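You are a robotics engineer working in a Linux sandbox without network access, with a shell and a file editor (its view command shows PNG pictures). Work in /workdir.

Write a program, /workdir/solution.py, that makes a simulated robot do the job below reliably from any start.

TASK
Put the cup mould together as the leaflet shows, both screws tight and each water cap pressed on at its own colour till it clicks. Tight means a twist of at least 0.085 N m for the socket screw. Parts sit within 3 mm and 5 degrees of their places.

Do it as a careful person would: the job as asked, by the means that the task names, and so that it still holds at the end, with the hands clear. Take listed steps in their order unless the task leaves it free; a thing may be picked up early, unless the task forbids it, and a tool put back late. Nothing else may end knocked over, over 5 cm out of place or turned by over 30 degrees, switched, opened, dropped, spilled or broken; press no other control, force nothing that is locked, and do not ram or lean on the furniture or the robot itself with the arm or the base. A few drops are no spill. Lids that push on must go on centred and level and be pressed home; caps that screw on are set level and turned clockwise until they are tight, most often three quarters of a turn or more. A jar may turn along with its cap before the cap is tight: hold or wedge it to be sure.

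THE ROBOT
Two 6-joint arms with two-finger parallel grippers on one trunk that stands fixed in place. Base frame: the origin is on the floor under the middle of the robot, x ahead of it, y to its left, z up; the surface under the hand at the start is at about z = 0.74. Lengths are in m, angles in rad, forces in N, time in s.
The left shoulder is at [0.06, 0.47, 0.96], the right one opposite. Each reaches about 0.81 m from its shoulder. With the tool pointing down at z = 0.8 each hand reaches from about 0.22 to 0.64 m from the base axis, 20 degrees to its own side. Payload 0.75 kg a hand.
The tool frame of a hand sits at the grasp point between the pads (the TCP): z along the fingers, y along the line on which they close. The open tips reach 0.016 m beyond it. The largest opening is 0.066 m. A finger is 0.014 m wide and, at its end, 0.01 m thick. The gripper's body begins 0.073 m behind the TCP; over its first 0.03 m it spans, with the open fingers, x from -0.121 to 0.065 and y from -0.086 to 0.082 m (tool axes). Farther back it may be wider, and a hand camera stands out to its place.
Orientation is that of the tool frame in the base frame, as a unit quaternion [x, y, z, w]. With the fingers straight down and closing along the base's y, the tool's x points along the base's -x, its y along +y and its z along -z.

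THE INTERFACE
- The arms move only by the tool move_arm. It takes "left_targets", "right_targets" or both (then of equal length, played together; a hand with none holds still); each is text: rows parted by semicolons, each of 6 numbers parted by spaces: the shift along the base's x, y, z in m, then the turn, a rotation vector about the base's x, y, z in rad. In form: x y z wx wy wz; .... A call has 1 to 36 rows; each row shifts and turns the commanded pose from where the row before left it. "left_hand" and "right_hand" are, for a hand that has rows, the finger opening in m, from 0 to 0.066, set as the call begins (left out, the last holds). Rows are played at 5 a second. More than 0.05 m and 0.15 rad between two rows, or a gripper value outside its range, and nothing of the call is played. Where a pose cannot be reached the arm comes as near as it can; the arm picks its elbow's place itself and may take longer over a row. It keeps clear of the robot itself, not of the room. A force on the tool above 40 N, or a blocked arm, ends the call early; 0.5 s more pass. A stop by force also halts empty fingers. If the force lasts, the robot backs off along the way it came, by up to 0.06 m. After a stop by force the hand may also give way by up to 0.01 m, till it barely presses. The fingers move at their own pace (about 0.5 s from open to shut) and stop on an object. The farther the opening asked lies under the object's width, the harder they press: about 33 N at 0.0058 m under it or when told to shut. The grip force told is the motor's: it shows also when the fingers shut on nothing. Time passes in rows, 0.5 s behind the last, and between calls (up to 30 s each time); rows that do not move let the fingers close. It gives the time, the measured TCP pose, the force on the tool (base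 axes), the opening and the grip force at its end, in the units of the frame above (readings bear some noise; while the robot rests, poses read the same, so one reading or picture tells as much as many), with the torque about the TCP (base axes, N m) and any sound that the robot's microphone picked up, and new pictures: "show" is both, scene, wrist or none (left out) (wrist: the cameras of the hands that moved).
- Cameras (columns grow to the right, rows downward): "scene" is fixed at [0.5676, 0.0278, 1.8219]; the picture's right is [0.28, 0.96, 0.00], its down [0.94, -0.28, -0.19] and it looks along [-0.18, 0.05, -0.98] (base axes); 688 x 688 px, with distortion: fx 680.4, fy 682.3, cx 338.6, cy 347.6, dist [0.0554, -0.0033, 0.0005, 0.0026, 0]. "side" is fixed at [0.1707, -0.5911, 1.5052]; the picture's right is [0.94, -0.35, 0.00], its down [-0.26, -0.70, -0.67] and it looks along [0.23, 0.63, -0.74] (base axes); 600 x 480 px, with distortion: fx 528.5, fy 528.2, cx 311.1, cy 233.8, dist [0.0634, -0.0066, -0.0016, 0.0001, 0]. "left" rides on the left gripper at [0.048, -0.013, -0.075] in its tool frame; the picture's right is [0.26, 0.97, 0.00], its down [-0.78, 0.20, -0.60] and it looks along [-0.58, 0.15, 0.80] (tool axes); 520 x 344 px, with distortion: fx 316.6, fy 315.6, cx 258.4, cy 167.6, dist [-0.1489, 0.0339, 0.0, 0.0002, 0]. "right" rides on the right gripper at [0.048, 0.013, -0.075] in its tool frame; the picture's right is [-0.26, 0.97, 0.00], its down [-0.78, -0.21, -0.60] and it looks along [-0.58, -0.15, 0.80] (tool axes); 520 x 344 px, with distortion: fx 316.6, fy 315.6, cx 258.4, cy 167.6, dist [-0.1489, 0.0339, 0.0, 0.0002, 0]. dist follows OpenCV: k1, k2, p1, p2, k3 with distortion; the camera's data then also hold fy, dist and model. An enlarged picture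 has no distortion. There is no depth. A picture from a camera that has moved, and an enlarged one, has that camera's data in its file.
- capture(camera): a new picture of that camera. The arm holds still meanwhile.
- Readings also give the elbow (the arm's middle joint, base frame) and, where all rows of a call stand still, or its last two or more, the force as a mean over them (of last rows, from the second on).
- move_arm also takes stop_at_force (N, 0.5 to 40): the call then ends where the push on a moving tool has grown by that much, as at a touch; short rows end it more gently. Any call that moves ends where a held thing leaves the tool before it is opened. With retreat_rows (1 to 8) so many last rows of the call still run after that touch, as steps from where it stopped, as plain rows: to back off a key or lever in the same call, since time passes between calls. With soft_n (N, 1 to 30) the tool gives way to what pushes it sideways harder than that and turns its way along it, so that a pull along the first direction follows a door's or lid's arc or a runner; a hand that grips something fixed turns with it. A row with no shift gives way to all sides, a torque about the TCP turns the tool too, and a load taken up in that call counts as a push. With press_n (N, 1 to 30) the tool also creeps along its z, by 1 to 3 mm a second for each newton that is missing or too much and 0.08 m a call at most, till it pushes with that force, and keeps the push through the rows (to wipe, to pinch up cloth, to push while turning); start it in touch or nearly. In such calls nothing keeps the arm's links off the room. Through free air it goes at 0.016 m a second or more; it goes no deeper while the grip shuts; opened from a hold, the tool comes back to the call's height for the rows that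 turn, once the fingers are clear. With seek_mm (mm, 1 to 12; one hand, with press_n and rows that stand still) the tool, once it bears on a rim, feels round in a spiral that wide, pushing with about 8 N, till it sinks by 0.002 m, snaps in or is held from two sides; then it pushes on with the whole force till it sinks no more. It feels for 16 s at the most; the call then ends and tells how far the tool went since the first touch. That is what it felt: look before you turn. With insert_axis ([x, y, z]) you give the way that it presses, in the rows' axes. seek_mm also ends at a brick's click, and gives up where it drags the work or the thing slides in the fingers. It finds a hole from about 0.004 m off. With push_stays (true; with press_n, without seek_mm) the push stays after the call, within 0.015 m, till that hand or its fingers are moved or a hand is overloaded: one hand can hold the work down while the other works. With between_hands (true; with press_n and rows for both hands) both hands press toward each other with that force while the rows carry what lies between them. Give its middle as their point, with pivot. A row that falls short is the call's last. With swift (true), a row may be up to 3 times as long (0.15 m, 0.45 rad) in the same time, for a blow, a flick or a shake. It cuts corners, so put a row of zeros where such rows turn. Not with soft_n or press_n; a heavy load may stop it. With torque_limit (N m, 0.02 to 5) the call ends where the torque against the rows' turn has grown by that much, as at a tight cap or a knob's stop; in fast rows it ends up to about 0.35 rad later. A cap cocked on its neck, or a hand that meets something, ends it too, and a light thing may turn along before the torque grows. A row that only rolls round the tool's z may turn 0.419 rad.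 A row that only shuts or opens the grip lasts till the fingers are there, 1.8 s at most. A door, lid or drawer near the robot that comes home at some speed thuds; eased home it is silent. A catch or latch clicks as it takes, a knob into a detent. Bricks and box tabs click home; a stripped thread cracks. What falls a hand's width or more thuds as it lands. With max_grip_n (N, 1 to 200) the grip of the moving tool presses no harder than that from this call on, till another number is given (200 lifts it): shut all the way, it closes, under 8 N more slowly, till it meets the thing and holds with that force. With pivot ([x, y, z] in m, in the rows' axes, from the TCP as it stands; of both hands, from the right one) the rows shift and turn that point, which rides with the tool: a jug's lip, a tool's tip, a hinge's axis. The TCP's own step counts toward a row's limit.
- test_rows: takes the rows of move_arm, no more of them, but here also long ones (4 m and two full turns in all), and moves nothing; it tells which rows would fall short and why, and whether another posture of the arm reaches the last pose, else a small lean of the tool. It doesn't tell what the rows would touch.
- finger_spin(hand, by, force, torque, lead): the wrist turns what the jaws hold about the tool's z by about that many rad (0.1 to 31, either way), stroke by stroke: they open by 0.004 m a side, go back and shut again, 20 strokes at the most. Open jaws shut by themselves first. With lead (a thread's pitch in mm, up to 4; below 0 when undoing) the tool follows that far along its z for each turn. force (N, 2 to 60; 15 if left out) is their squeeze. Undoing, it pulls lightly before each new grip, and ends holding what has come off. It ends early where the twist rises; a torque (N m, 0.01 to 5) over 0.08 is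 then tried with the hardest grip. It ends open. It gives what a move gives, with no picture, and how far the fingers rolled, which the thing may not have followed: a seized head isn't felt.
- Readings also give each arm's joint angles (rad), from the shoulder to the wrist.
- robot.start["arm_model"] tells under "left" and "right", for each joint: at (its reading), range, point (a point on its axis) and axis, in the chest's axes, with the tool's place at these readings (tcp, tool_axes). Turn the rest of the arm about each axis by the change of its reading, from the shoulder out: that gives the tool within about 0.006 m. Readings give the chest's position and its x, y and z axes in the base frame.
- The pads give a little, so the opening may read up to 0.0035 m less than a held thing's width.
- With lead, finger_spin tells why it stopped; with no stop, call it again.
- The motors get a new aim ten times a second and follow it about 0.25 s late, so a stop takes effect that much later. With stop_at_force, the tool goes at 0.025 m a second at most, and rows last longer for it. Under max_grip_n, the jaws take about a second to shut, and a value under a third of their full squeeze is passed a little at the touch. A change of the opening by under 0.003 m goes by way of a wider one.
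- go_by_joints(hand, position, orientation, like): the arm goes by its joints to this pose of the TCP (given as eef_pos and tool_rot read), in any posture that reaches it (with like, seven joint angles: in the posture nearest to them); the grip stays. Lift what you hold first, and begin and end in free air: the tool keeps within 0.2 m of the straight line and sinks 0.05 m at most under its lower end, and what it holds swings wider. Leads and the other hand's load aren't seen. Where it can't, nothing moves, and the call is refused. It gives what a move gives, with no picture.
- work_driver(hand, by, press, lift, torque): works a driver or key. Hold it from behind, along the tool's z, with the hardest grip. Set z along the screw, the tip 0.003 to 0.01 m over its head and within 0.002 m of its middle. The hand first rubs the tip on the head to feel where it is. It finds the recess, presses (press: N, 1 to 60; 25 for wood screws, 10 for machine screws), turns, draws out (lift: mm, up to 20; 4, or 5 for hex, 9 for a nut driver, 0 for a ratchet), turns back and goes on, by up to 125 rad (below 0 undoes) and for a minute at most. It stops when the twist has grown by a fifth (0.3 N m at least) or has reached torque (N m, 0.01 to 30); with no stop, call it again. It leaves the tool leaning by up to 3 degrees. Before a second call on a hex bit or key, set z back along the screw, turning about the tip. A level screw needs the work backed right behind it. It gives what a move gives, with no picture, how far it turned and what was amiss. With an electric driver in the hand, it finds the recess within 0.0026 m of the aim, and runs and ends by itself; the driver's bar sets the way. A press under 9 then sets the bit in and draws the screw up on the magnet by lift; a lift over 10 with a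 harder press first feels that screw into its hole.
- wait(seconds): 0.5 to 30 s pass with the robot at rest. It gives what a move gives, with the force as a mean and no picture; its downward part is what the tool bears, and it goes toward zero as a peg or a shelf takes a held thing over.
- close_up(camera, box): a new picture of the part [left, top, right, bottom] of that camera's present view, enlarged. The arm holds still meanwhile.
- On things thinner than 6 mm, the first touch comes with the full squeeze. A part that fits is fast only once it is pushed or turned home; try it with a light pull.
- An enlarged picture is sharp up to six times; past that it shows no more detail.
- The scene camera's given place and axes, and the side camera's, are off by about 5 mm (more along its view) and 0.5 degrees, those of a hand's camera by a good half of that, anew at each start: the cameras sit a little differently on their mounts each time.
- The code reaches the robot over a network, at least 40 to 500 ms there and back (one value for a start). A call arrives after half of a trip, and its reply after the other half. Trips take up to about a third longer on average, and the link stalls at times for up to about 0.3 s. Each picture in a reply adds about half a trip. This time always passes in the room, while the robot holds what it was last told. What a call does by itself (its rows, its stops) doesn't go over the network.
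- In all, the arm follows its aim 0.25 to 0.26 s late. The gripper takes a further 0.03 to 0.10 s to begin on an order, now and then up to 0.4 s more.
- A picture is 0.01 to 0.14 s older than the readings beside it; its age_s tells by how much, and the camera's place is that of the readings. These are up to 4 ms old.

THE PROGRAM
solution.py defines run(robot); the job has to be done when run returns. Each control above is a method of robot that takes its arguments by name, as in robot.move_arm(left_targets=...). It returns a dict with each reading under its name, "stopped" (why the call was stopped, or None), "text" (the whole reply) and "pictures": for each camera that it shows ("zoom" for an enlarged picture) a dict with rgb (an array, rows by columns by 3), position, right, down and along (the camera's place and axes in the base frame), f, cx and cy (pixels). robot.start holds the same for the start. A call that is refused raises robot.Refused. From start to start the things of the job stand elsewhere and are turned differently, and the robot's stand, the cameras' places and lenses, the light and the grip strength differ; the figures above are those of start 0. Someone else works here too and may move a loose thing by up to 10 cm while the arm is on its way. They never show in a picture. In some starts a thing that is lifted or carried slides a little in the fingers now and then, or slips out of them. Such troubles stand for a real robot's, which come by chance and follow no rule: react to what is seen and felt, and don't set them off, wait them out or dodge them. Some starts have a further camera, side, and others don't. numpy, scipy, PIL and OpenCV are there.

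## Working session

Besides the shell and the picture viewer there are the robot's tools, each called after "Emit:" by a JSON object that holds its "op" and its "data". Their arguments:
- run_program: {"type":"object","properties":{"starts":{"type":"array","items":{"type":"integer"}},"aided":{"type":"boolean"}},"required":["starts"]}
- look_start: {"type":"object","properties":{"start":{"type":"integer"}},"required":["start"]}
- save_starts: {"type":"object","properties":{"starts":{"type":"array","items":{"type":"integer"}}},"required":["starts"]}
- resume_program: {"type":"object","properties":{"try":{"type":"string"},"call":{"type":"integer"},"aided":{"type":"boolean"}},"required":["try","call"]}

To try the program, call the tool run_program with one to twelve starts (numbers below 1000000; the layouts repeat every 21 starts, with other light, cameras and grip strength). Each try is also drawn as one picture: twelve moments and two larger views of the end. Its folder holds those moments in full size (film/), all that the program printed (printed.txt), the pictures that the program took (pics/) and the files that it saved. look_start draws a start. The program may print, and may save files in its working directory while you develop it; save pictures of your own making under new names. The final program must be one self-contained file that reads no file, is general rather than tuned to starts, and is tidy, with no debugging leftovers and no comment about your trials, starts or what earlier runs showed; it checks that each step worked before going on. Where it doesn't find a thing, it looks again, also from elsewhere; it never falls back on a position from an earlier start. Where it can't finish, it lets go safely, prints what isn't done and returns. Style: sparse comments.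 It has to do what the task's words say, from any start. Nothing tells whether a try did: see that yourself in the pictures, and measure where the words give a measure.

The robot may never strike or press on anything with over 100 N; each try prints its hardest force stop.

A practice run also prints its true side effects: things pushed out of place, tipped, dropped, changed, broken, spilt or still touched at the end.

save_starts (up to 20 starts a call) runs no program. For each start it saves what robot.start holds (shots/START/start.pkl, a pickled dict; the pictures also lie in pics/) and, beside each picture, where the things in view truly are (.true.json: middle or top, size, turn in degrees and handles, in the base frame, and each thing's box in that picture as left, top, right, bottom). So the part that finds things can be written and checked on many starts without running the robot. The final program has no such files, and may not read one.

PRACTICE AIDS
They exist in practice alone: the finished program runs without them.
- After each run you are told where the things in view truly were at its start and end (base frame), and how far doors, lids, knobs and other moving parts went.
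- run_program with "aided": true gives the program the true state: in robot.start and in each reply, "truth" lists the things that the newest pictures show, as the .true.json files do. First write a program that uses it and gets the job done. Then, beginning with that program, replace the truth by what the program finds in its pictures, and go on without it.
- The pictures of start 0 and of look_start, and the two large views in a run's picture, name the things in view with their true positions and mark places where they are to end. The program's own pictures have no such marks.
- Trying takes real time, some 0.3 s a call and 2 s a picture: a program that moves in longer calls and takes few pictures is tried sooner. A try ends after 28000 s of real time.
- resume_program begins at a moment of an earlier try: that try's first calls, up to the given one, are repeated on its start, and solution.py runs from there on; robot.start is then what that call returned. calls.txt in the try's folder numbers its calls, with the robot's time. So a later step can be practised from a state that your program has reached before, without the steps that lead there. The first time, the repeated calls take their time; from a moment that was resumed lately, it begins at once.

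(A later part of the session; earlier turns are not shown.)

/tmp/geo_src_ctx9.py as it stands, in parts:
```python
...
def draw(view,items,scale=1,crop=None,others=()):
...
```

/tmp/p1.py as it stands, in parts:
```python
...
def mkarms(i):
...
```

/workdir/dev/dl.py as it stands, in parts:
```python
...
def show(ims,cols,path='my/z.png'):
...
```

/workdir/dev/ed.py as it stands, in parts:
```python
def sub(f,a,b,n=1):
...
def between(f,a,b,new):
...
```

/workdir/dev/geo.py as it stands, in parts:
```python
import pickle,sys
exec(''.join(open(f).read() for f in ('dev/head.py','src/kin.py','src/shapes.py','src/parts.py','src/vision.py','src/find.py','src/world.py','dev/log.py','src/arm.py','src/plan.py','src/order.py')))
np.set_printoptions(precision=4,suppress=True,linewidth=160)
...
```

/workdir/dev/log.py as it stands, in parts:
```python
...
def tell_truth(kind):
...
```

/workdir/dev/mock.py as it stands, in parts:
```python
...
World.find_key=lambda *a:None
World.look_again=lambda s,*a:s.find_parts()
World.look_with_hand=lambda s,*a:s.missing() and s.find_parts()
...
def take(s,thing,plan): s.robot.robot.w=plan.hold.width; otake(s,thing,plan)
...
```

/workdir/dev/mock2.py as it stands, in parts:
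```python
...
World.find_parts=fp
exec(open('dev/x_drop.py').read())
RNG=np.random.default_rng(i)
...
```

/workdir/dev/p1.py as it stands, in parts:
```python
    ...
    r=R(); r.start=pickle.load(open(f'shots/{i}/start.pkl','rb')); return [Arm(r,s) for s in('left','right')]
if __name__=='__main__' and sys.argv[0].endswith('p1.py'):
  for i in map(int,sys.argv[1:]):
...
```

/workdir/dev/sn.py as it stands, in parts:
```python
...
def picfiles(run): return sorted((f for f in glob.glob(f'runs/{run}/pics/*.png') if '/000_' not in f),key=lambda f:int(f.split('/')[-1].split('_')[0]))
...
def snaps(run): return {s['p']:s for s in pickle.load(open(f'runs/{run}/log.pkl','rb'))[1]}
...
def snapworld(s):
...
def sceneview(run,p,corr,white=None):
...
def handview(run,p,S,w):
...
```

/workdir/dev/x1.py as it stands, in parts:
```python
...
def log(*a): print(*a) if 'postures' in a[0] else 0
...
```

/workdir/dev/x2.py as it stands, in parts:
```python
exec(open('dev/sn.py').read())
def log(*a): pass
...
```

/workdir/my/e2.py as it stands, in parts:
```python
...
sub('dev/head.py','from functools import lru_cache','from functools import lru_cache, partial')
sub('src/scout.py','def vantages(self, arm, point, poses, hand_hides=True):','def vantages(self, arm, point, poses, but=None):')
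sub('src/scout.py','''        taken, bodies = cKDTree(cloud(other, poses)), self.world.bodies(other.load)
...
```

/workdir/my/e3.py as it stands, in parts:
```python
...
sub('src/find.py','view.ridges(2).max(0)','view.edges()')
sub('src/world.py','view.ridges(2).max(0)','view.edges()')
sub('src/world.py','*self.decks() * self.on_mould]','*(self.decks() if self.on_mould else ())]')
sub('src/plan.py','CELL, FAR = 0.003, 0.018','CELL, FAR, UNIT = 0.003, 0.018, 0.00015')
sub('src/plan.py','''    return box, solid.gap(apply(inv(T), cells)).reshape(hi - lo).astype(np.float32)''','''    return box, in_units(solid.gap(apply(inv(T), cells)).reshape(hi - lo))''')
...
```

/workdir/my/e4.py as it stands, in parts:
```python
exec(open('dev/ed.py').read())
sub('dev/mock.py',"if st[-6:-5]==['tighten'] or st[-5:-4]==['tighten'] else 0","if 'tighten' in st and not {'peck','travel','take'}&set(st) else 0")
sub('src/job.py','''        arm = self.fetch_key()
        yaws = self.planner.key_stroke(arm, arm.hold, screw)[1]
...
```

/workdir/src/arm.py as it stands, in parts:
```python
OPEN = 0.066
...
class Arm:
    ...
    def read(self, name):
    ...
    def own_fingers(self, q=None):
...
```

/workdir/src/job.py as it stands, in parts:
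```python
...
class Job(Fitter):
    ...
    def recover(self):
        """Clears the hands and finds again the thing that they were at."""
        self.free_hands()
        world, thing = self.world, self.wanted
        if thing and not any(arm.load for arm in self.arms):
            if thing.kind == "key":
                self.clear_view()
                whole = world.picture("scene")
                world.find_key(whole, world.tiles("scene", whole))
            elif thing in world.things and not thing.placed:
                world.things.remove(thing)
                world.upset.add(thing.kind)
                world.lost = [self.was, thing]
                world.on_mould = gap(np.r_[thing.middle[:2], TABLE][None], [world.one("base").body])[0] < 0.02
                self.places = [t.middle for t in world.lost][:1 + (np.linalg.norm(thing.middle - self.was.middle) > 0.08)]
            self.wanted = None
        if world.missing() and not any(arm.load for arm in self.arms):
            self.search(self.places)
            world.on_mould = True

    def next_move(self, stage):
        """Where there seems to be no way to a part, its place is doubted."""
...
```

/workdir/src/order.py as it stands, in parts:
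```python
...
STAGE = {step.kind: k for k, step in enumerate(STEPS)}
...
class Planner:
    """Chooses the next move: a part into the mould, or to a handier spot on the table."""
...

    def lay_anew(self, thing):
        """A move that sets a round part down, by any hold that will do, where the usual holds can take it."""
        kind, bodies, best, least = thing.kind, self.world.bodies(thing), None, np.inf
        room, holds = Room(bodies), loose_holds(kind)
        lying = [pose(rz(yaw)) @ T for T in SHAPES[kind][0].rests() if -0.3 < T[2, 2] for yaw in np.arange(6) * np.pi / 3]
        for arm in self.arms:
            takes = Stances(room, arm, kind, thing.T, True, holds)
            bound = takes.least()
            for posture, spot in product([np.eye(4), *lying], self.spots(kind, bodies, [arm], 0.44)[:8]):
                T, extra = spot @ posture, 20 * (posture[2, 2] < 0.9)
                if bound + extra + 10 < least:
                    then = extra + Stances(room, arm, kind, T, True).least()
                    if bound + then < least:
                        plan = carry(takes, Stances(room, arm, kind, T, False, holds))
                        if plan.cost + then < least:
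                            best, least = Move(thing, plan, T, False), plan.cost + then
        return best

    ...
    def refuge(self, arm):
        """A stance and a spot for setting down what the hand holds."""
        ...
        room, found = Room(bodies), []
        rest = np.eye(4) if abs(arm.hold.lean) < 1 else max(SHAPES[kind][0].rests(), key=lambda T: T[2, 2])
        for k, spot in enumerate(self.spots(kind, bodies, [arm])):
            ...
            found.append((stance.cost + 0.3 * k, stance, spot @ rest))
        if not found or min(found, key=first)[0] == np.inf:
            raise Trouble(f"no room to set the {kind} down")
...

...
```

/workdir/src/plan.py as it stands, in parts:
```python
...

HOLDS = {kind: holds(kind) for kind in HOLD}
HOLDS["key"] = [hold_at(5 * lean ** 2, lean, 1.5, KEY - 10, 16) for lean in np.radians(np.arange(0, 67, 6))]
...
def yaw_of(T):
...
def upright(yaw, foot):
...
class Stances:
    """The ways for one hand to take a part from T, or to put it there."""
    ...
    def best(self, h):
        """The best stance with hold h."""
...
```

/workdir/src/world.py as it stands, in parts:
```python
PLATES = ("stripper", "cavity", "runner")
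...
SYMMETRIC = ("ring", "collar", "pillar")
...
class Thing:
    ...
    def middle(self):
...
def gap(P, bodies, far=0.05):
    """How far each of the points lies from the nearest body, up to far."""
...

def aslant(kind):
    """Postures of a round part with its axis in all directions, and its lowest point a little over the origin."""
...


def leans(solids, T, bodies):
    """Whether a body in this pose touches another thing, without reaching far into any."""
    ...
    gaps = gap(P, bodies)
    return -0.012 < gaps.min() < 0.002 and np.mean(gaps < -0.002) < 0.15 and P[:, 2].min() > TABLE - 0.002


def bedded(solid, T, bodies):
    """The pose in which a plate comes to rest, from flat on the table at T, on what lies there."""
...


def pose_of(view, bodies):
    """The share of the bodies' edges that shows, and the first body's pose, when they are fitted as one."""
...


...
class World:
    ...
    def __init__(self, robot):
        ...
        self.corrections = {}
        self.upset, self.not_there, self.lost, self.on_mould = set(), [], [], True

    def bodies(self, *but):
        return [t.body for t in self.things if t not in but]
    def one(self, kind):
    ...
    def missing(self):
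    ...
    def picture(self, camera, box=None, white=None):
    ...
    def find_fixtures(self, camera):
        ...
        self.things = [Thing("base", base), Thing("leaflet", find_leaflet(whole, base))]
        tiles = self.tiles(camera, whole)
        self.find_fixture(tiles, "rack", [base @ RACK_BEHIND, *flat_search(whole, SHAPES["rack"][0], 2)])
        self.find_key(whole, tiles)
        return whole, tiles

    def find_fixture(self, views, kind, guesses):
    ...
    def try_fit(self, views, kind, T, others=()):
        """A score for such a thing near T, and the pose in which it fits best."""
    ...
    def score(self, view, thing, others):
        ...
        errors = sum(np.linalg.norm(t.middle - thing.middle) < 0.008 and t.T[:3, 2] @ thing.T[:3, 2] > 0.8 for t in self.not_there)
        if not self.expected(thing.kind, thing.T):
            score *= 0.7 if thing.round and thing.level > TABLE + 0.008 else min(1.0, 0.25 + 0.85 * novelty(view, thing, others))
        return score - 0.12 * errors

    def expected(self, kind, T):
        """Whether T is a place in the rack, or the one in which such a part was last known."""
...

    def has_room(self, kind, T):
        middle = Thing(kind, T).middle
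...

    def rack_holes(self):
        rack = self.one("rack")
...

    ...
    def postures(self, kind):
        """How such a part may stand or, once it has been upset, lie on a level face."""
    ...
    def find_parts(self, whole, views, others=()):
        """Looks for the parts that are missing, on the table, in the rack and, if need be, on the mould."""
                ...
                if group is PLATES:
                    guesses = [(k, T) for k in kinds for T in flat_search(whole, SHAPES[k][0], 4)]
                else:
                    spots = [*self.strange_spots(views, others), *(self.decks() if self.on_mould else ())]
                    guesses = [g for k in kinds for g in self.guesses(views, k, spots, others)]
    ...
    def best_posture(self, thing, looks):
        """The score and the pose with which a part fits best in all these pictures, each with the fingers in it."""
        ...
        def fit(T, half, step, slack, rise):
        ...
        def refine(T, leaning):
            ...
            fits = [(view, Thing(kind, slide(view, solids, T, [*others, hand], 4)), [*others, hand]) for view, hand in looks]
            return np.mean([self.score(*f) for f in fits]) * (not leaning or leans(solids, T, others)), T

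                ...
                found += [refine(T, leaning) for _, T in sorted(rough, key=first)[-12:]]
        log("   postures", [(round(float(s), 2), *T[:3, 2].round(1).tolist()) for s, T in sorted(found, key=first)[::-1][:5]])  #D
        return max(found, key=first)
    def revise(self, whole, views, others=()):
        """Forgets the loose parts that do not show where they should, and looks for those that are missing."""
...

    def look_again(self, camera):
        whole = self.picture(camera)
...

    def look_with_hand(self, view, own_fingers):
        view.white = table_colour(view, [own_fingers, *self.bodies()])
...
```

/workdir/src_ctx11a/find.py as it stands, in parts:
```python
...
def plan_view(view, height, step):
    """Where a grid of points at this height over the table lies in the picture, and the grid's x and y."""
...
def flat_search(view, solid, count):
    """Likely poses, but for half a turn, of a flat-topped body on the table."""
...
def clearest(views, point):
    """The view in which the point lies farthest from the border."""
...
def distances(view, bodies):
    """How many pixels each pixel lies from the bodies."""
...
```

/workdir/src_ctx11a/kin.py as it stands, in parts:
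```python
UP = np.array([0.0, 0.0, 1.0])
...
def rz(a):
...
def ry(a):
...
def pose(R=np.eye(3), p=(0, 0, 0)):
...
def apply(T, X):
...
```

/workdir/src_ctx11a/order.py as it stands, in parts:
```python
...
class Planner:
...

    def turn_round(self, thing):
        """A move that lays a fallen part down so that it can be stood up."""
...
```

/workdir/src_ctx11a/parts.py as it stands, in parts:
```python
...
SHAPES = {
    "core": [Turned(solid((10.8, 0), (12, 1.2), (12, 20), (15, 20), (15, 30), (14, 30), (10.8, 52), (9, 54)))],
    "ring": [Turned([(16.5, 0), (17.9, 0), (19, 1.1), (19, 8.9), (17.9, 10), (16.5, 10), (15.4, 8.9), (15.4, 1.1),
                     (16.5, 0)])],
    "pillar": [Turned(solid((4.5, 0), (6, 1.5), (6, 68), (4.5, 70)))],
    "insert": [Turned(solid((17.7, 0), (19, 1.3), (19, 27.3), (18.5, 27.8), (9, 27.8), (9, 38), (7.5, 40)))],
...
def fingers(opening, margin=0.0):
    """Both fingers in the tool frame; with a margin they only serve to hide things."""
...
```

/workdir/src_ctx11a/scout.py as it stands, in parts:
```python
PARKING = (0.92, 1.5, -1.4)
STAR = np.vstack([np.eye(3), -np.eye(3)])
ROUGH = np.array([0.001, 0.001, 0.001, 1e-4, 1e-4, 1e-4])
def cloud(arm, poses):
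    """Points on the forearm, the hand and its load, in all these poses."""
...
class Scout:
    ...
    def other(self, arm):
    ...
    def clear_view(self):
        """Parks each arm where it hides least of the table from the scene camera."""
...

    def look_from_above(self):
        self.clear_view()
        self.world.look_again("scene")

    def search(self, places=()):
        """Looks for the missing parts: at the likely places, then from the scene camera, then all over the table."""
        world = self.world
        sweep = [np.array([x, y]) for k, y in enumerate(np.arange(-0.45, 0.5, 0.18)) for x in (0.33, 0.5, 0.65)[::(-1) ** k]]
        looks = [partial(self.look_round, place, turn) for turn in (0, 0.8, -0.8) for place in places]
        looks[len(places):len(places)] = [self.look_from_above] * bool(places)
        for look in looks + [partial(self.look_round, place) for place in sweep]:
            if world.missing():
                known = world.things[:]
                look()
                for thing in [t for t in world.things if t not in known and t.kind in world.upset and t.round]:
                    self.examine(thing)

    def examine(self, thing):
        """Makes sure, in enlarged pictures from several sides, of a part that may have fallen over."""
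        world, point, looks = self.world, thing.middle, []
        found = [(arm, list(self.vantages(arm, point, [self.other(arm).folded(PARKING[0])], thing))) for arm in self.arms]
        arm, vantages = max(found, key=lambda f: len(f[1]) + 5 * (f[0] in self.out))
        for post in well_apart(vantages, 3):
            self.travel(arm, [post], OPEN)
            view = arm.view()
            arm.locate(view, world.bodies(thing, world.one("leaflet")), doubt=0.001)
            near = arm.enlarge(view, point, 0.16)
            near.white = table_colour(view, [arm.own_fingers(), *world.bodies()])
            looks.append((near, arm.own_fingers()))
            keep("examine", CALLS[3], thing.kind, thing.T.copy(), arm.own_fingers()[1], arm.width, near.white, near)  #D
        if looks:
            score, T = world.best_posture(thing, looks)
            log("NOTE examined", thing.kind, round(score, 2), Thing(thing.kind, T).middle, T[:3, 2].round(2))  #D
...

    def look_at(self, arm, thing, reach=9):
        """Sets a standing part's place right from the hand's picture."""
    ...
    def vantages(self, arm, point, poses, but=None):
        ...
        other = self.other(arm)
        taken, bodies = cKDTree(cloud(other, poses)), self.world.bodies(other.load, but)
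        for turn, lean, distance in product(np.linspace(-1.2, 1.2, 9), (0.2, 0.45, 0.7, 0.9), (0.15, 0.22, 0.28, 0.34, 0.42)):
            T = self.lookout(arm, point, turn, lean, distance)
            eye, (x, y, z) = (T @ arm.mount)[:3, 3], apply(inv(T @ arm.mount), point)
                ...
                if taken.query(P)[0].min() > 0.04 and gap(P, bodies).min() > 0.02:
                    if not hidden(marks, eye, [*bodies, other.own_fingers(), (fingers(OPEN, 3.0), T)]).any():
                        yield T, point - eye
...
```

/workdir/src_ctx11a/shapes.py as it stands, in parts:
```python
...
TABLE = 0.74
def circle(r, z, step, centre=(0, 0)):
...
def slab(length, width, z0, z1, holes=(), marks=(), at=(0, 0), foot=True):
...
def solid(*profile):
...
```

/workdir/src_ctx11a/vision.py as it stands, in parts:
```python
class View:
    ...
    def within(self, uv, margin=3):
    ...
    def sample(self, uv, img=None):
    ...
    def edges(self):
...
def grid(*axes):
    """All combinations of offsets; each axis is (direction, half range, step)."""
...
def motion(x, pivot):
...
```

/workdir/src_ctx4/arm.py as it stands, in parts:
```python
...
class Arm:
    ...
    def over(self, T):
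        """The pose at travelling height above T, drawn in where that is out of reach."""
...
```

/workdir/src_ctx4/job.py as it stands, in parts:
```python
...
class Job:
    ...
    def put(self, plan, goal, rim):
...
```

View /workdir/my/z.png

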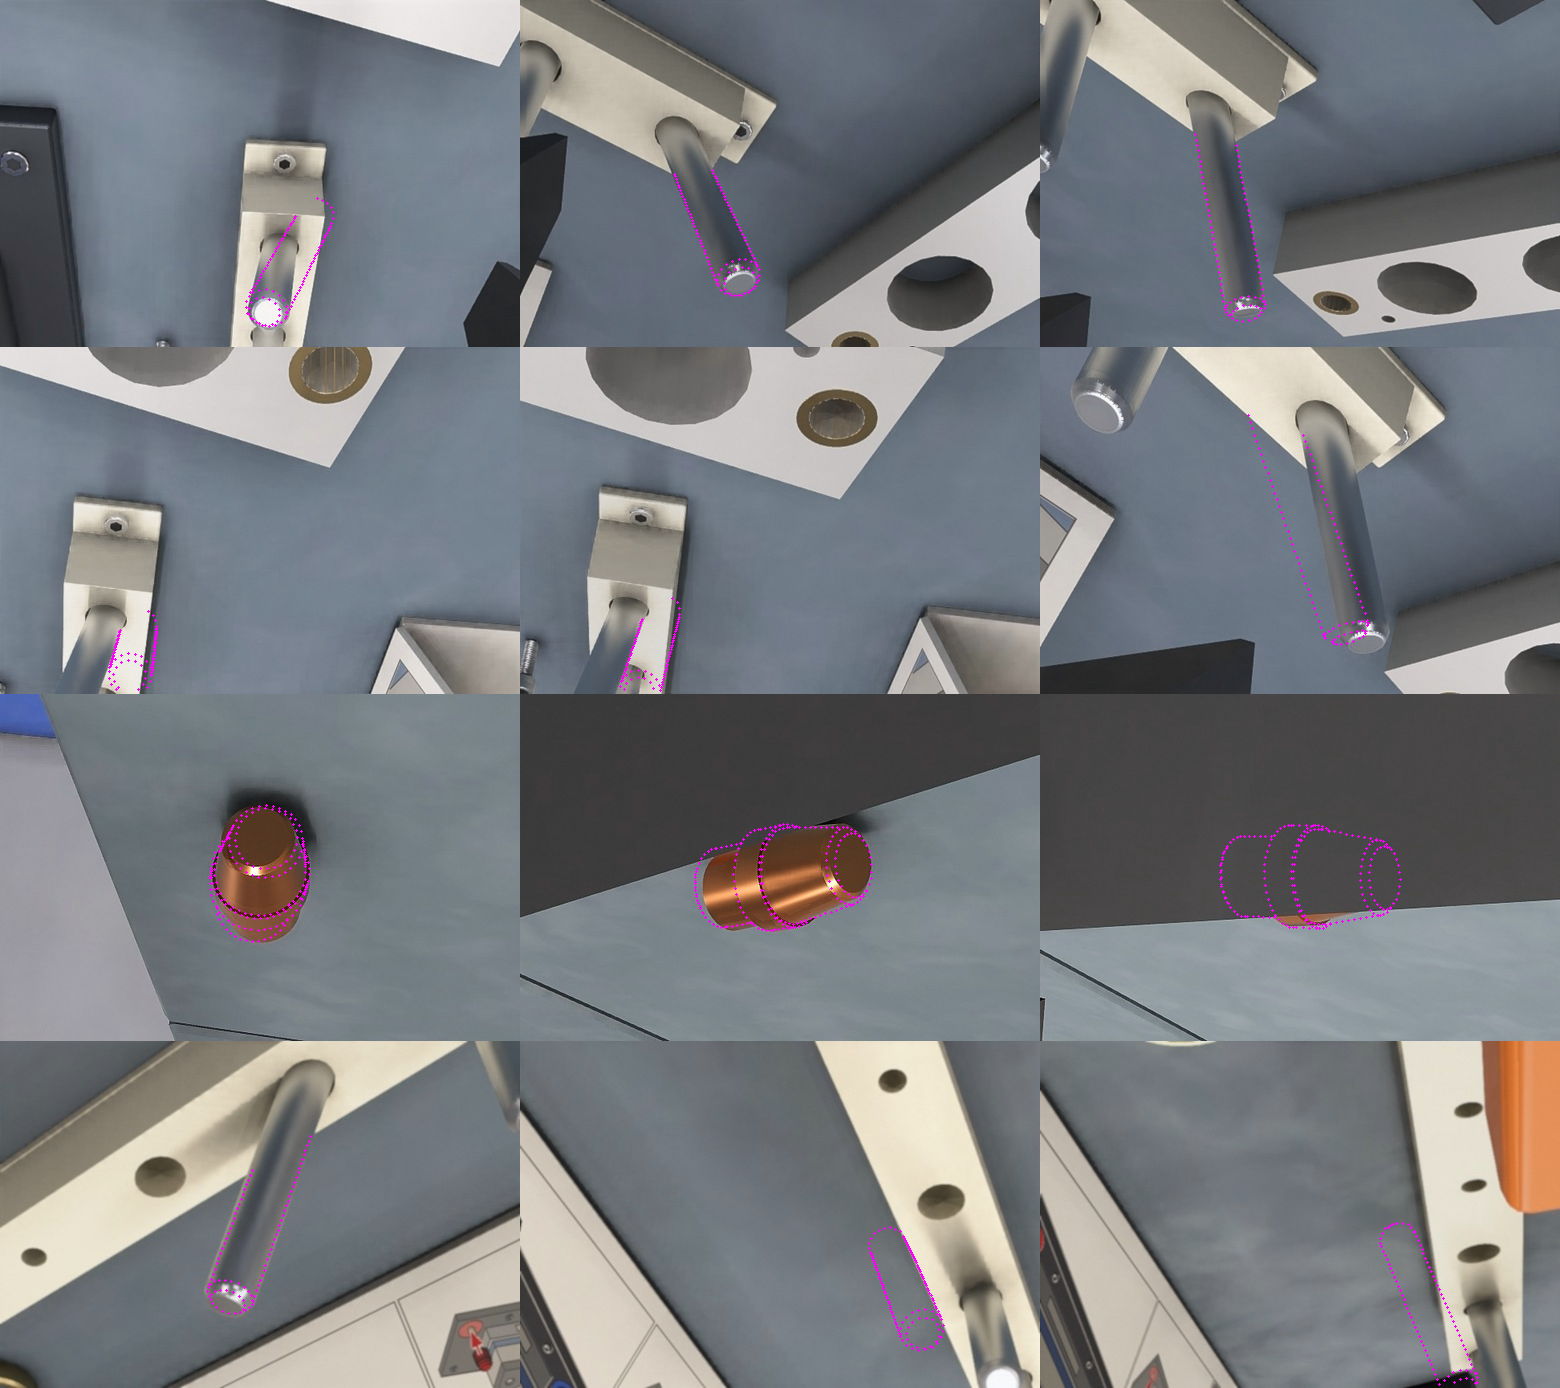

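```bash
cd /workdir; export OMP_NUM_THREADS=1 OPENBLAS_NUM_THREADS=1; cat > /tmp/e5.py <<'EOF'
exec(open('dev/ed.py').read())
f='src/world.py'
between(f,'def aslant(kind):','def leans(','''def tilts(most, step):
    """Turns that lean an upright axis, by up to so many degrees, in all directions."""
    return [rz(yaw) @ ry(tilt) for tilt in np.radians(np.arange(step, most, step))
            for yaw in np.linspace(0, 2 * np.pi, round(360 / step * np.sin(tilt)), endpoint=False)]


def aslant(kind):
    """All leaning postures of a round part, each with its lowest point a little over the origin."""
    things = [Thing(kind, pose(R)) for R in tilts(85 if kind in SYMMETRIC else 170, 13)]
    return [pose(p=[*-t.middle[:2], 0.014 - t.level]) @ t.T for t in things]


''')
between(f,'            return np.mean([self.score(*f)','        log("   postures"','''            scores = sorted(self.score(*f) for f in fits)
            return np.mean(scores + scores[1:] * 2) * (not leaning or leans(solids, T, others)), T

        spot, found = pose(p=[*thing.middle[:2], thing.level]), [(0, thing.T)]
        holes = [p for p in self.rack_holes() if kind == "pillar" and np.hypot(*(p - thing.middle)[:2]) < 0.06]
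        wedged = [pose(R, p + 0.022 * UP - 0.006 * R[:, 2]) for p in holes for R in tilts(45, 6)]
        for leaning, half, poses in ((0, 0.03, spot @ self.postures(kind)), (1, 0.0031, wedged), (1, 0.03, spot @ aslant(kind))):
            if max(found, key=first)[0] < 0.42:
                rough = [fit(T, half, 0.003, 10, leaning * min(0.018 / half, 1)) for T in poses]
                found += [refine(T, leaning) for _, T in sorted(rough, key=first)[-12:]]
''')
sub(f,'''        if not self.expected(thing.kind, thing.T):
            score *= 0.7 if thing.round and thing.level > TABLE + 0.008 else''','''        if not self.expected(thing.kind, thing.T):
            score *= 0.7 if thing.round and thing.level > TABLE + 0.008 and abs(thing.T[2, 2]) > 0.99 else''')
sub(f,'np.mean(gaps < -0.002) < 0.15','np.mean(gaps < -0.002) < 0.2')
EOF
python3 /tmp/e5.py; sed -i 's/ and abs(thing.T\[2, 2\]) > 0.99 else/ else/' src/world.py; (timeout 550 python3 dev/x1.py pillar 022_start2 022_start10 022_start14 > my/x1a.txt 2>&1 &); timeout 550 python3 dev/x1.py pillar 022_start3; sleep 25; cat my/x1a.txt
```

```text
   postures [(0.46, -0.1, 0.4, 0.9), (0.46, -0.1, 0.4, 0.9), (0.46, -0.1, 0.4, 0.9), (0.45, -0.1, 0.4, 0.9), (0.45, -0.1, 0.4, 0.9)]
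022_start3 39 pillar was [0.6583 0.0639 0.746 ] -> 0.46 [0.5991 0.0872 0.791 ] tilt 23.0 8
   postures [(0.44, -0.1, 0.4, 0.9), (0.44, -0.1, 0.4, 0.9), (0.44, -0.1, 0.4, 0.9), (0.44, -0.1, 0.4, 0.9), (0.44, -0.1, 0.4, 0.9)]
022_start3 55 pillar was [0.5911 0.1085 0.775 ] -> 0.44 [0.5985 0.0869 0.7913] tilt 24.0 8
   postures [(0.15, -0.6, -0.8, 0.0), (0.14, 0.6, 0.8, 0.0), (0.14, -0.6, -0.8, 0.0), (0.14, 0.6, 0.8, 0.0), (0.11, -1.0, 0.0, 0.0)]
022_start3 62 pillar was [0.6661 0.1226 0.746 ] -> 0.15 [0.6391 0.1145 0.746 ] tilt 90.0 10
   postures [(0.26, 0.3, 0.7, 0.7), (0.23, 0.3, 0.6, 0.7), (0.21, 0.5, 0.8, 0.4), (0.21, 0.7, 0.7, 0.0), (0.15, 0.6, 0.7, 0.2)]
022_start3 77 pillar was [0.6616 0.0879 0.746 ] -> 0.26 [0.6285 0.106  0.77  ] tilt 46.0 9
   postures [(0.47, -0.1, 0.4, 0.9), (0.47, -0.1, 0.4, 0.9), (0.47, -0.1, 0.4, 0.9), (0.47, -0.1, 0.4, 0.9), (0.46, -0.1, 0.4, 0.9)]
022_start3 84 pillar was [0.6439 0.101  0.746 ] -> 0.47 [0.5987 0.0865 0.7909] tilt 24.0 7
   postures [(0.43, -0.2, 0.5, 0.8), (0.43, -0.2, 0.5, 0.8), (0.43, -0.2, 0.5, 0.8), (0.43, -0.2, 0.5, 0.8), (0.43, -0.2, 0.5, 0.8)]
022_start2 105 pillar was [0.6027 0.0246 0.746 ] -> 0.43 [0.5475 0.0501 0.7892] tilt 35.0 9
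   postures [(0.09, 0.9, -0.4, 0.0), (0.09, -0.9, 0.3, 0.0), (0.08, -1.0, -0.1, 0.0), (0.08, 0.0, 0.0, 1.0), (0.08, -0.6, -0.8, 0.0)]
022_start2 125 pillar was [0.6158 0.0838 0.746 ] -> 0.09 [0.5859 0.0518 0.746 ] tilt 90.0 10
   postures [(0.27, -0.8, -0.0, 0.6), (0.27, -0.8, -0.0, 0.5), (0.25, -0.7, -0.5, 0.5), (0.21, -0.7, -0.5, 0.5), (0.21, -0.8, -0.2, 0.6)]
022_start2 145 pillar was [0.6308 0.0684 0.746 ] -> 0.27 [0.6612 0.0376 0.7933] tilt 56.0 10
   postures [(0.02, 0.9, 0.3, 0.0), (0.01, 0.6, -0.8, 0.0), (0.01, -0.6, 0.8, 0.0), (0.01, 0.6, -0.8, 0.0), (0.01, -0.6, 0.8, 0.0)]
022_start10 44 pillar was [ 0.1865 -0.3833  0.746 ] -> 0.02 [ 0.1836 -0.4133  0.746 ] tilt 90.0 10
   postures [(0.32, -0.1, 0.4, 0.9), (0.32, -0.1, 0.4, 0.9), (0.32, -0.1, 0.4, 0.9), (0.31, -0.1, 0.4, 0.9), (0.31, -0.1, 0.2, 1.0)]
022_start10 57 pillar was [ 0.6358 -0.1137  0.746 ] -> 0.32 [ 0.5837 -0.1057  0.795 ] tilt 23.0 13
   postures [(0.47, -0.0, -0.5, 0.9), (0.47, -0.0, -0.5, 0.9), (0.47, -0.1, -0.5, 0.9), (0.47, -0.1, -0.5, 0.9), (0.47, -0.1, -0.4, 0.9)]
022_start10 64 pillar was [ 0.636  -0.0615  0.746 ] -> 0.47 [ 0.5838 -0.0866  0.7921] tilt 29.0 7
```

```bash
cd /workdir; export OMP_NUM_THREADS=1 OPENBLAS_NUM_THREADS=1; cat > /tmp/e6.py <<'EOF'
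exec(open('dev/ed.py').read())
f='src/world.py'
sub(f,'''        tiles = self.tiles(camera, whole)
        self.find_fixture(tiles, "rack"''','''        tiles = self.tiles(camera, whole)
        self.old_edges = [cv2.dilate(view.edges(), np.ones((3, 3))) > 0.4 for view in tiles]
        self.find_fixture(tiles, "rack"''')
sub(f,'''        self.upset, self.not_there, self.lost, self.on_mould = set(), [], [], True
''','''        self.upset, self.not_there, self.lost, self.on_mould = set(), [], [], True
        self.red_side = self.old_edges = None
''')
between(f,'    def look_again(self','    def look_with_hand','''    def changes(self, views):
        """The places where the scene camera shows most edges that it did not show at first, off the known parts."""
        amount, spots = 0, []
        for view, old in zip(views, self.old_edges):
            new = (view.edges() > 0.52) & ~old & (distances(view, [t.body for t in self.things if t.loose]) > 5)
            uv, x, y = plan_view(view, 0.015, 0.004)
            amount = np.maximum(amount, view.sample(uv, cv2.GaussianBlur(np.float32(new), (0, 0), 14)) * view.within(uv))
        while amount.max() > 0.02 and len(spots) < 3:
            j, i = np.unravel_index(amount.argmax(), amount.shape)
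            spots.append(np.array([x[i], y[j], TABLE]))
            log("   change", spots[-1], amount.max().round(3))  #D
            cv2.circle(amount, (int(i), int(j)), 15, 0, -1)
        return spots

    def look_again(self, camera):
        """Revises what stands where; gives the places that have changed."""
        whole = self.picture(camera)
        tiles = self.tiles(camera, whole)
        self.revise(whole, tiles)
        return self.changes(tiles)

''')
sub(f,'''                    guesses = [(k, T) for k in kinds for T in flat_search(whole, SHAPES[k][0], 4)]
''','''                    guesses = [(k, T) for k in kinds for T in flat_search(whole, SHAPES[k][0], 4)]
                    guesses += [(k, bedded(SHAPES[k][0], T, self.bodies())) for k, T in guesses if k in self.upset]
''')
EOF
python3 /tmp/e6.py; cat > dev/x3.py <<'EOF'
exec(open('dev/sn.py').read())
def log(*a): print(*a)
def groups(run):
    F=picfiles(run); out=[]
    for k,f in enumerate(F):
        if 'scene' in f.split('/')[-1] and 'zoom' not in f:
            g=[k+1]
            while k+len(g)<len(F) and 'zoom' in F[k+len(g)]: g.append(k+1+len(g))
            out.append(g)
    return out
if __name__=='__main__' and 'x3' in sys.argv[0]:
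  for run in sys.argv[1:]:
    G=groups(run); S=snaps(run); print(run,[(g[0],len(g)) for g in G]); n=len(G[1])-1
    for k,g in enumerate(G[:7]):
        later=[p for p in S if p>g[0]]
        if not later: continue
        w=snapworld(S[min(later)]); c=w.corrections['scene']; whole=sceneview(run,g[0],c); V=[sceneview(run,p,c,whole.white) for p in g[-n:]]
        if k==0: old=[cv2.dilate(view.edges(), np.ones((3, 3))) > 0.4 for view in V]; continue
        w.old_edges=old; print(g[0],w.missing(),'eye',whole.T[:3,3]); w.changes(V)
EOF
timeout 550 python3 dev/x3.py 022_start11 022_start2 022_start3 022_start10 022_start14 022_start0
```

```text
022_start11 [(1, 13), (88, 12), (124, 12), (160, 12), (196, 12), (232, 12), (268, 12), (304, 12), (340, 12), (376, 12)]
88 ['stripper'] eye [0.4689 0.2643 1.8277]
   change [0.496 0.384 0.74 ] 0.318
   change [0.46  0.332 0.74 ] 0.288
   change [0.408 0.376 0.74 ] 0.198
124 ['stripper'] eye [0.4689 0.2643 1.8277]
   change [0.496 0.384 0.74 ] 0.316
   change [0.436 0.372 0.74 ] 0.289
   change [0.528 0.332 0.74 ] 0.165
160 ['stripper'] eye [0.4689 0.2643 1.8277]
   change [0.496 0.384 0.74 ] 0.317
   change [0.46  0.332 0.74 ] 0.29
   change [0.408 0.376 0.74 ] 0.2
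196 ['stripper'] eye [0.4689 0.2643 1.8277]
   change [0.496 0.384 0.74 ] 0.316
   change [0.436 0.372 0.74 ] 0.288
   change [0.528 0.332 0.74 ] 0.166
232 ['stripper'] eye [0.4689 0.2643 1.8277]
   change [0.496 0.384 0.74 ] 0.314
   change [0.436 0.372 0.74 ] 0.29
   change [0.528 0.332 0.74 ] 0.166
268 ['stripper'] eye [0.4689 0.2643 1.8277]
   change [0.496 0.384 0.74 ] 0.318
   change [0.436 0.372 0.74 ] 0.289
   change [0.528 0.332 0.74 ] 0.166
022_start2 [(1, 8), (45, 7), (77, 7), (106, 7), (186, 7), (209, 7)]
45 [] eye [ 0.041  -0.1455  1.8005]
   change [ 0.236 -0.032  0.74 ] 0.044
77 [] eye [ 0.041  -0.1455  1.8005]
   change [ 0.236 -0.032  0.74 ] 0.045
106 ['pillar'] eye [ 0.041  -0.1455  1.8005]
   change [0.568 0.076 0.74 ] 0.23
   change [ 0.236 -0.032  0.74 ] 0.044
186 ['pillar'] eye [ 0.041  -0.1455  1.8005]
   change [0.568 0.076 0.74 ] 0.225
   change [ 0.552 -0.448  0.74 ] 0.086
   change [0.236 0.028 0.74 ] 0.05
209 ['pillar'] eye [ 0.041  -0.1455  1.8005]
   change [0.568 0.076 0.74 ] 0.232
   change [0.232 0.028 0.74 ] 0.052
   change [ 0.228 -0.064  0.74 ] 0.05
022_start3 [(1, 11), (40, 10), (108, 10), (127, 10)]
40 [] eye [ 0.779  -0.4649  1.6126]
   change [ 0.324 -0.208  0.74 ] 0.097
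108 ['pillar'] eye [ 0.779  -0.4649  1.6126]
   change [0.58  0.132 0.74 ] 0.309
   change [ 0.324 -0.208  0.74 ] 0.093
   change [ 0.44  -0.208  0.74 ] 0.023
127 ['pillar'] eye [ 0.779  -0.4649  1.6126]
   change [0.58  0.132 0.74 ] 0.311
   change [ 0.324 -0.208  0.74 ] 0.095
   change [ 0.552 -0.148  0.74 ] 0.026
022_start10 [(1, 11), (26, 10), (104, 10), (165, 10)]
26 ['pillar'] eye [0.265  0.1185 1.7932]
   change [ 0.588 -0.1    0.74 ] 0.23
104 ['pillar'] eye [0.265  0.1185 1.7932]
   change [ 0.588 -0.1    0.74 ] 0.227
   change [ 0.288 -0.476  0.74 ] 0.081
165 ['pillar', 'core', 'red cap'] eye [0.265  0.1185 1.7932]
   change [ 0.292 -0.496  0.74 ] 0.677
   change [ 0.588 -0.1    0.74 ] 0.227
   change [ 0.296 -0.556  0.74 ] 0.046
022_start14 [(1, 10), (63, 9), (92, 9)]
63 [] eye [0.0916 0.0784 1.7711]
   change [0.3  0.08 0.74] 0.091
   change [0.336 0.16  0.74 ] 0.037
   change [0.612 0.188 0.74 ] 0.033
92 [] eye [0.0916 0.0784 1.7711]
   change [ 0.64  -0.344  0.74 ] 0.142
   change [0.3   0.084 0.74 ] 0.089
   change [0.724 0.232 0.74 ] 0.06
022_start0 [(1, 8), (33, 7), (104, 7)]
33 [] eye [0.568  0.0336 1.8133]
   change [ 0.52 -0.2   0.74] 0.058
104 [] eye [0.568  0.0336 1.8133]
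   change [0.32 0.1  0.74] 0.059
   change [0.376 0.18  0.74 ] 0.027
   change [0.46  0.244 0.74 ] 0.022
```

```bash
cd /workdir; export OMP_NUM_THREADS=1 OPENBLAS_NUM_THREADS=1; sed -i 's/while amount.max() > 0.02 and/while amount.max() > 0.03 and/' src/world.py; cat > dev/x4.py <<'EOF'
exec(open('dev/x3.py').read().split("if __name__")[0])
run='022_start11'; S=snaps(run); ims=[]
for src in ('scene',86,87,100,101):
    w=snapworld(S[min(p for p in S if p>88)]); w.upset.add('stripper'); w.on_mould=False
    if src=='scene':
        c=w.corrections['scene']; whole=sceneview(run,88,c); V=[sceneview(run,p,c,whole.white) for p in range(89,100)]; o=[]
    else:
        whole,a=handview(run,src,S,w); V=[whole]; o=[a.own_fingers()]
    for T in flat_search(whole,SHAPES['stripper'][0],4)[:3]:
        U=bedded(SHAPES['stripper'][0],T,w.bodies()); s0=w.try_fit(V,'stripper',T,o); s1=w.try_fit(V,'stripper',U,o)
        print(src,T[:3,3],round(np.degrees(yaw_of(T))),U[:3,3],U[:3,2],round(s0[0],2),round(s1[0],2),w.has_room('stripper',s1[1]))
    w.find_parts(whole,V,o)
    if not w.missing():
        t=w.one('stripper'); v=clearest(V,t.middle); ims.append(draw(v,[t.body,w.one('runner').body])[:520,:520])
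show(ims,3)
EOF
timeout 550 python3 dev/x4.py | grep -v locate; grep -i -E "stripper plate|runner" runs/022_start11/printed.txt | head
```

```text
scene [0.61  0.262 0.74 ] 15 [0.61  0.262 0.768] [0. 0. 1.] 0.0 0.0 True
scene [0.48  0.358 0.74 ] 6 [0.48   0.358  0.7493] [-0.1125 -0.0119  0.9936] 0.85 0.84 True
scene [ 0.762 -0.002  0.74 ] -90 [ 0.762  -0.002   0.7872] [-0.8708 -0.0032  0.4916] 0.0 0.0 True
   found stripper 0.84 [0.4805 0.3571 0.7493] [-0.11 -0.01  0.99]
86 [0.482 0.368 0.74 ] 12 [0.482  0.368  0.7497] [-0.1144 -0.0244  0.9931] 0.59 0.7 True
86 [0.436 0.156 0.74 ] -90 [0.436 0.156 0.779] [-0.634  0.148  0.759] 0.0 0.0 True
86 [0.596 0.436 0.74 ] 39 [0.596 0.436 0.754] [0. 0. 1.] 0.2 0.16 True
   found stripper 0.7 [0.481  0.3571 0.7497] [-0.12 -0.01  0.99]
87 [0.482 0.366 0.74 ] 12 [0.482  0.366  0.7497] [-0.1144 -0.0244  0.9931] 0.59 0.71 True
87 [0.436 0.158 0.74 ] -90 [0.436  0.158  0.7787] [-0.6443  0.1331  0.7531] 0.0 0.0 True
87 [0.594 0.434 0.74 ] 39 [0.594 0.434 0.754] [0. 0. 1.] 0.12 0.16 True
   found stripper 0.71 [0.4811 0.3562 0.7497] [-0.12 -0.01  0.99]
100 [0.484 0.36  0.74 ] 9 [0.484  0.36   0.7497] [-0.1155 -0.0184  0.9931] 0.6 0.75 True
100 [0.508 0.364 0.74 ] 9 [0.508  0.364  0.7519] [-0.1048 -0.103   0.9891] 0.38 0.29 True
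100 [0.652 0.27  0.74 ] 12 [0.652 0.27  0.768] [0. 0. 1.] 0.0 0.0 True
   found stripper 0.75 [0.4808 0.3552 0.7497] [-0.12 -0.01  0.99]
101 [0.648 0.27  0.74 ] 12 [0.648 0.27  0.768] [0. 0. 1.] 0.0 0.0 True
101 [0.482 0.36  0.74 ] 9 [0.482  0.36   0.7493] [-0.1117 -0.0178  0.9936] 0.61 0.76 True
101 [0.506 0.364 0.74 ] 9 [0.506  0.364  0.7517] [-0.1391 -0.0222  0.99  ] 0.38 0.27 True
   found stripper 0.76 [0.4808 0.3564 0.7493] [-0.11 -0.01  0.99]
```

View /workdir/my/z.png

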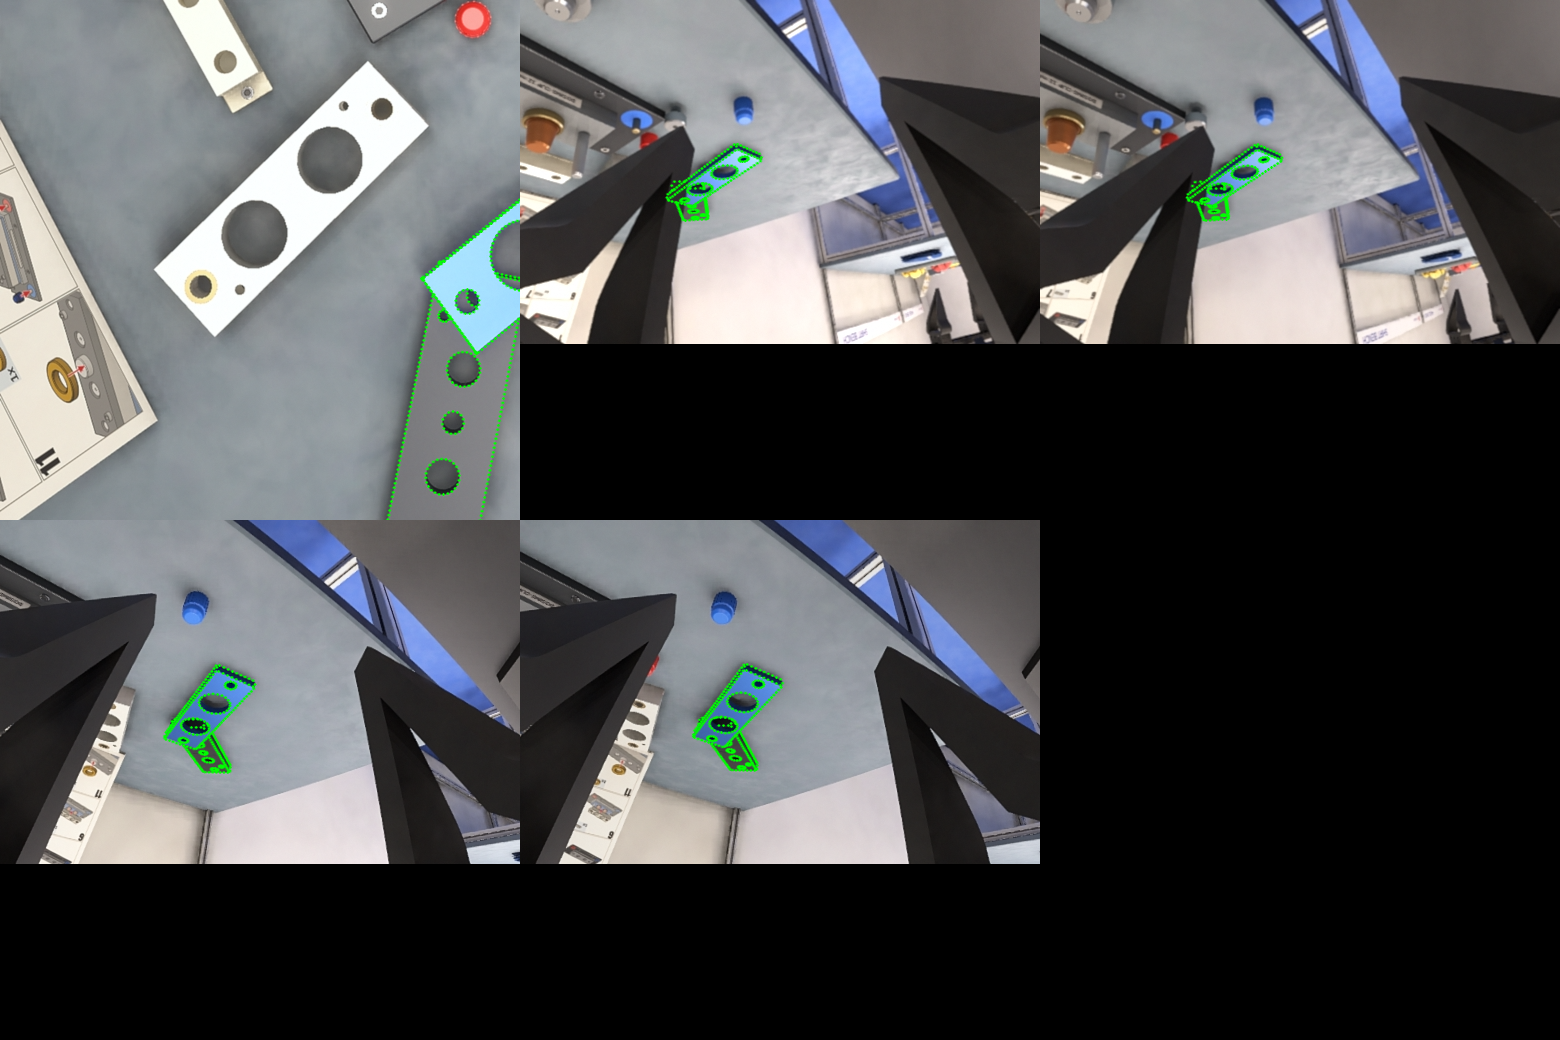

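```bash
cd /workdir; export OMP_NUM_THREADS=1 OPENBLAS_NUM_THREADS=1; cat > /tmp/e7.py <<'EOF'
exec(open('dev/ed.py').read())
f='src/world.py'
between(f,'def bedded(','def pose_of','''def heights(P, bodies):
    """How high the bodies rise over these points of the table."""
    levels = np.arange(0.002, 0.1, 0.002)
    return (levels * (gap(P[..., None, :] + np.outer(levels - 0.001, UP), bodies, 0.002) < 0)).max(-1)


def bedded(solid, T, bodies):
    """The pose in which a plate comes to rest, from flat on the table at T, on what lies there."""
    x, y, _ = solid.hi - 0.003
    P = apply(T, grid((X, 1.01 * x, x / 20), (Y, 1.01 * y, y / 6)))
    rises = np.c_[np.ones(len(P)), (P - T[:3, 3])[:, :2]]
    lift, a, b = linprog((1, 0, 0), -rises, -heights(P, bodies), bounds=(None, None)).x
    return motion(np.array([0, 0, lift, np.arctan(b), -np.arctan(a), 0]), T[:3, 3]) @ T


''')
f='src/scout.py'
between(f,'    def look_from_above(self):','        world, point, looks = ','''    def look_from_above(self):
        self.clear_view()
        return self.world.look_again("scene")

    def search(self, places=()):
        """Looks for the missing parts: at the likely places, then from the scene camera, then all over the table."""
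        def look(how, *where):
            known = world.things[:]
            changes = how(*where) if world.missing() else ()
            for thing in [t for t in world.things if t not in known and t.kind in world.upset and t.round]:
                self.examine(thing, True)
            return changes

        world = self.world
        for place in places:
            look(self.look_round, place)
        for place, kind in product([*look(self.look_from_above), *places[:1]] if world.upset else (), sorted(world.upset)):
            if kind in world.missing() and kind not in PLATES:
                foot = np.r_[place[:2], TABLE]
                level = heights(foot, [t.body for t in world.things if t.kind == "base" or t.kind in PLATES])
                world.things.append(Thing(kind, pose(p=foot + level * UP)))
                self.examine(world.things[-1], False)
        for turn, place in product((0.8, -0.8), places):
            look(self.look_round, place, turn)
        for k, y in enumerate(np.arange(-0.45, 0.5, 0.18)):
            for x in (0.33, 0.5, 0.65)[::(-1) ** k]:
                look(self.look_round, (x, y))

    def examine(self, thing, seen):
        """Makes sure, in enlarged pictures from several sides, of a part that may have fallen over."""
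''')
between(f,'        if looks:\n            score, T = world.best','    def look_at','''        score, T = world.best_posture(thing, looks) if looks else (seen, thing.T)
        log("NOTE examined", thing.kind, seen, round(score, 2), Thing(thing.kind, T).middle, T[:3, 2].round(2))  #D
        tell_truth(thing.kind)  #D
        world.things.remove(thing)
        if score > 0.34 and not world.taken(thing.kind, T):
            world.things.append(Thing(thing.kind, T))
        elif seen:
            world.not_there.append(thing)

''')
sub(f,'''        taken, bodies = cKDTree(cloud(other, poses)), self.world.bodies(other.load, but)
''','''        taken, bodies = cKDTree(cloud(other, poses)), self.world.bodies(other.load, but)
        screens = [*bodies, other.own_fingers(), (ROBOT_STAND, np.eye(4))]
''')
sub(f,'[*bodies, other.own_fingers(), (fingers(OPEN, 3.0), T)]','[*screens, (fingers(OPEN, 3.0), T)]')
sub(f,'STAR = np','ROBOT_STAND = [slab(400, 1600, 700, 845, at=(-5, 0))]\nSTAR = np')
f='src/world.py'
between(f,'    def has_room(self','    def rack_holes','''    def taken(self, kind, T):
        return any(t.kind == kind and np.linalg.norm(t.middle - Thing(kind, T).middle) < 0.008 for t in self.things)

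    def has_room(self, kind, T):
        P = np.vstack([Thing(kind, T).middle, apply(T, SHAPES[kind][0].skin)])
        return not self.taken(kind, T) and (self.expected(kind, T) or gap(P, self.bodies()).min() > -0.0025)

''')
f='src/job.py'
sub(f,'''                world.upset.add(thing.kind)
''','')
sub(f,'''            self.search(self.places)
''','''            world.upset.update(world.missing())
            self.search(self.places)
''')
f='src/plan.py'
sub(f,'HOLDS = {kind','''def set_downs(kind):
    """The postures in which a part may be set down, each with a cost."""
    rests = [] if kind in (*PLATES, "ring", "collar") else [T for T in SHAPES[kind][0].rests() if T[2, 2] > -0.3]
    return [(0, np.eye(4))] + [(20, pose(rz(yaw)) @ T) for T in rests for yaw in np.arange(6) * np.pi / 3]


HOLDS = {kind''')
f='src/order.py'
sub(f,'''        lying = [pose(rz(yaw)) @ T for T in SHAPES[kind][0].rests() if -0.3 < T[2, 2] for yaw in np.arange(6) * np.pi / 3]
''','')
sub(f,'''            for posture, spot in product([np.eye(4), *lying], self.spots(kind, bodies, [arm], 0.44)[:8]):
                T, extra = spot @ posture, 20 * (posture[2, 2] < 0.9)
                if bound + extra + 10 < least:
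''','''            for (extra, posture), spot in product(set_downs(kind), self.spots(kind, bodies, [arm], 0.44)[:8]):
                if bound + extra + 10 < least:
                    T = spot @ posture
''')
between(f,'        rest = np.eye(4) if abs','        if not found or','''        for (extra, posture), (k, spot) in product(set_downs(kind), enumerate(self.spots(kind, bodies, [arm]))):
            stance = Stances(room, arm, kind, spot @ posture, False, [arm.hold]).best(0)
            found.append((stance.cost + extra + 0.3 * k, stance, spot @ posture))
''')
sub('dev/x_drop.py','turn_round','lay_anew')
sub('dev/mock.py','World.look_again=lambda s,*a:s.find_parts()','World.look_again=lambda s,*a:s.find_parts() or []')
EOF
python3 /tmp/e7.py; cat > dev/p9.py <<'EOF'
exec(open('dev/sn.py').read()); exec(open('dev/p1.py').read().split("if __name__")[0].split('\n',1)[1])
def log(*a): pass
cases=[('022_start0',28,'screw'),('022_start0',71,'insert'),('022_start0',81,'bush'),('022_start0',116,'screw'),('022_start14',30,'bush'),('022_start14',77,'insert'),('022_start14',106,'pillar'),('022_start3',103,'bush'),('022_start10',83,'bush'),('022_start3',55,'wedge'),('022_start11',100,'plate')]
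for run,p,kind in cases:
    S=snaps(run); w=snapworld(S[min(q for q in S if q>p)]); w.red_side=1; arms=mkarms(int(run.split('start')[1])); t0=time.time()
    if kind=='wedge':
        w.things=[t for t in w.things if not(t.kind=='pillar' and t.fallen)]; T=pose(rz(1.75)@ry(0.42)); T[:3,3]=np.array([0.5985,0.0869,0.7913])-0.035*T[:3,2]; t=Thing('pillar',T); w.things.append(t); kind='pillar'
    elif kind=='plate':
        t=Thing('stripper',bedded(SHAPES['stripper'][0],upright(0.1,(0.48,0.357,0.74)),w.bodies())); w.things.append(t); kind='stripper'
    else: t=[t for t in w.things if t.kind==kind and t.fallen][-1]
    P=Planner(w,arms); out=[]
    for u in w.things:
        if u is not t and u.kind==kind: u.loose=False
    for u in w.things: P.times[u]=99
    for n in range(4):
        try: m=P.next_move(STAGE[kind])
        except Trouble as e: out.append(str(e)); break
        pl=m.plan; out.append(f'{pl.arm.side[0]} lean {np.degrees(pl.hold.lean):.0f} w {pl.hold.width*1e3:.0f} {pl.take.cost:.0f}/{pl.put.cost:.0f} -> {m.goal[:2,3].round(2)} up {m.goal[2,2]:.1f}'); t.T=m.goal
        if m.final: break
    print(run,p,kind,out,round(time.time()-t0),flush=True)
EOF
timeout 570 python3 dev/p9.py
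```

```text
022_start0 28 screw ['no way to reach the screw'] 2
022_start0 71 insert ['l lean -120 w 38 1/2 -> [0.4  0.28] up 0.0', 'l lean 54 w 18 0/1 -> [0.47 0.01] up 1.0'] 12
022_start0 81 bush ['l lean -132 w 24 2/0 -> [0.42 0.26] up 0.0', 'l lean 54 w 24 1/1 -> [0.47 0.04] up 1.0'] 11Traceback (most recent call last):
  File "/workdir/dev/p9.py", line 5, in <module>
    S=snaps(run); w=snapworld(S[min(q for q in S if q>p)]); w.red_side=1; arms=mkarms(int(run.split('start')[1])); t0=time.time()
                                ~~~^^^^^^^^^^^^^^^^^^^^^
ValueError: min() iterable argument is empty
```

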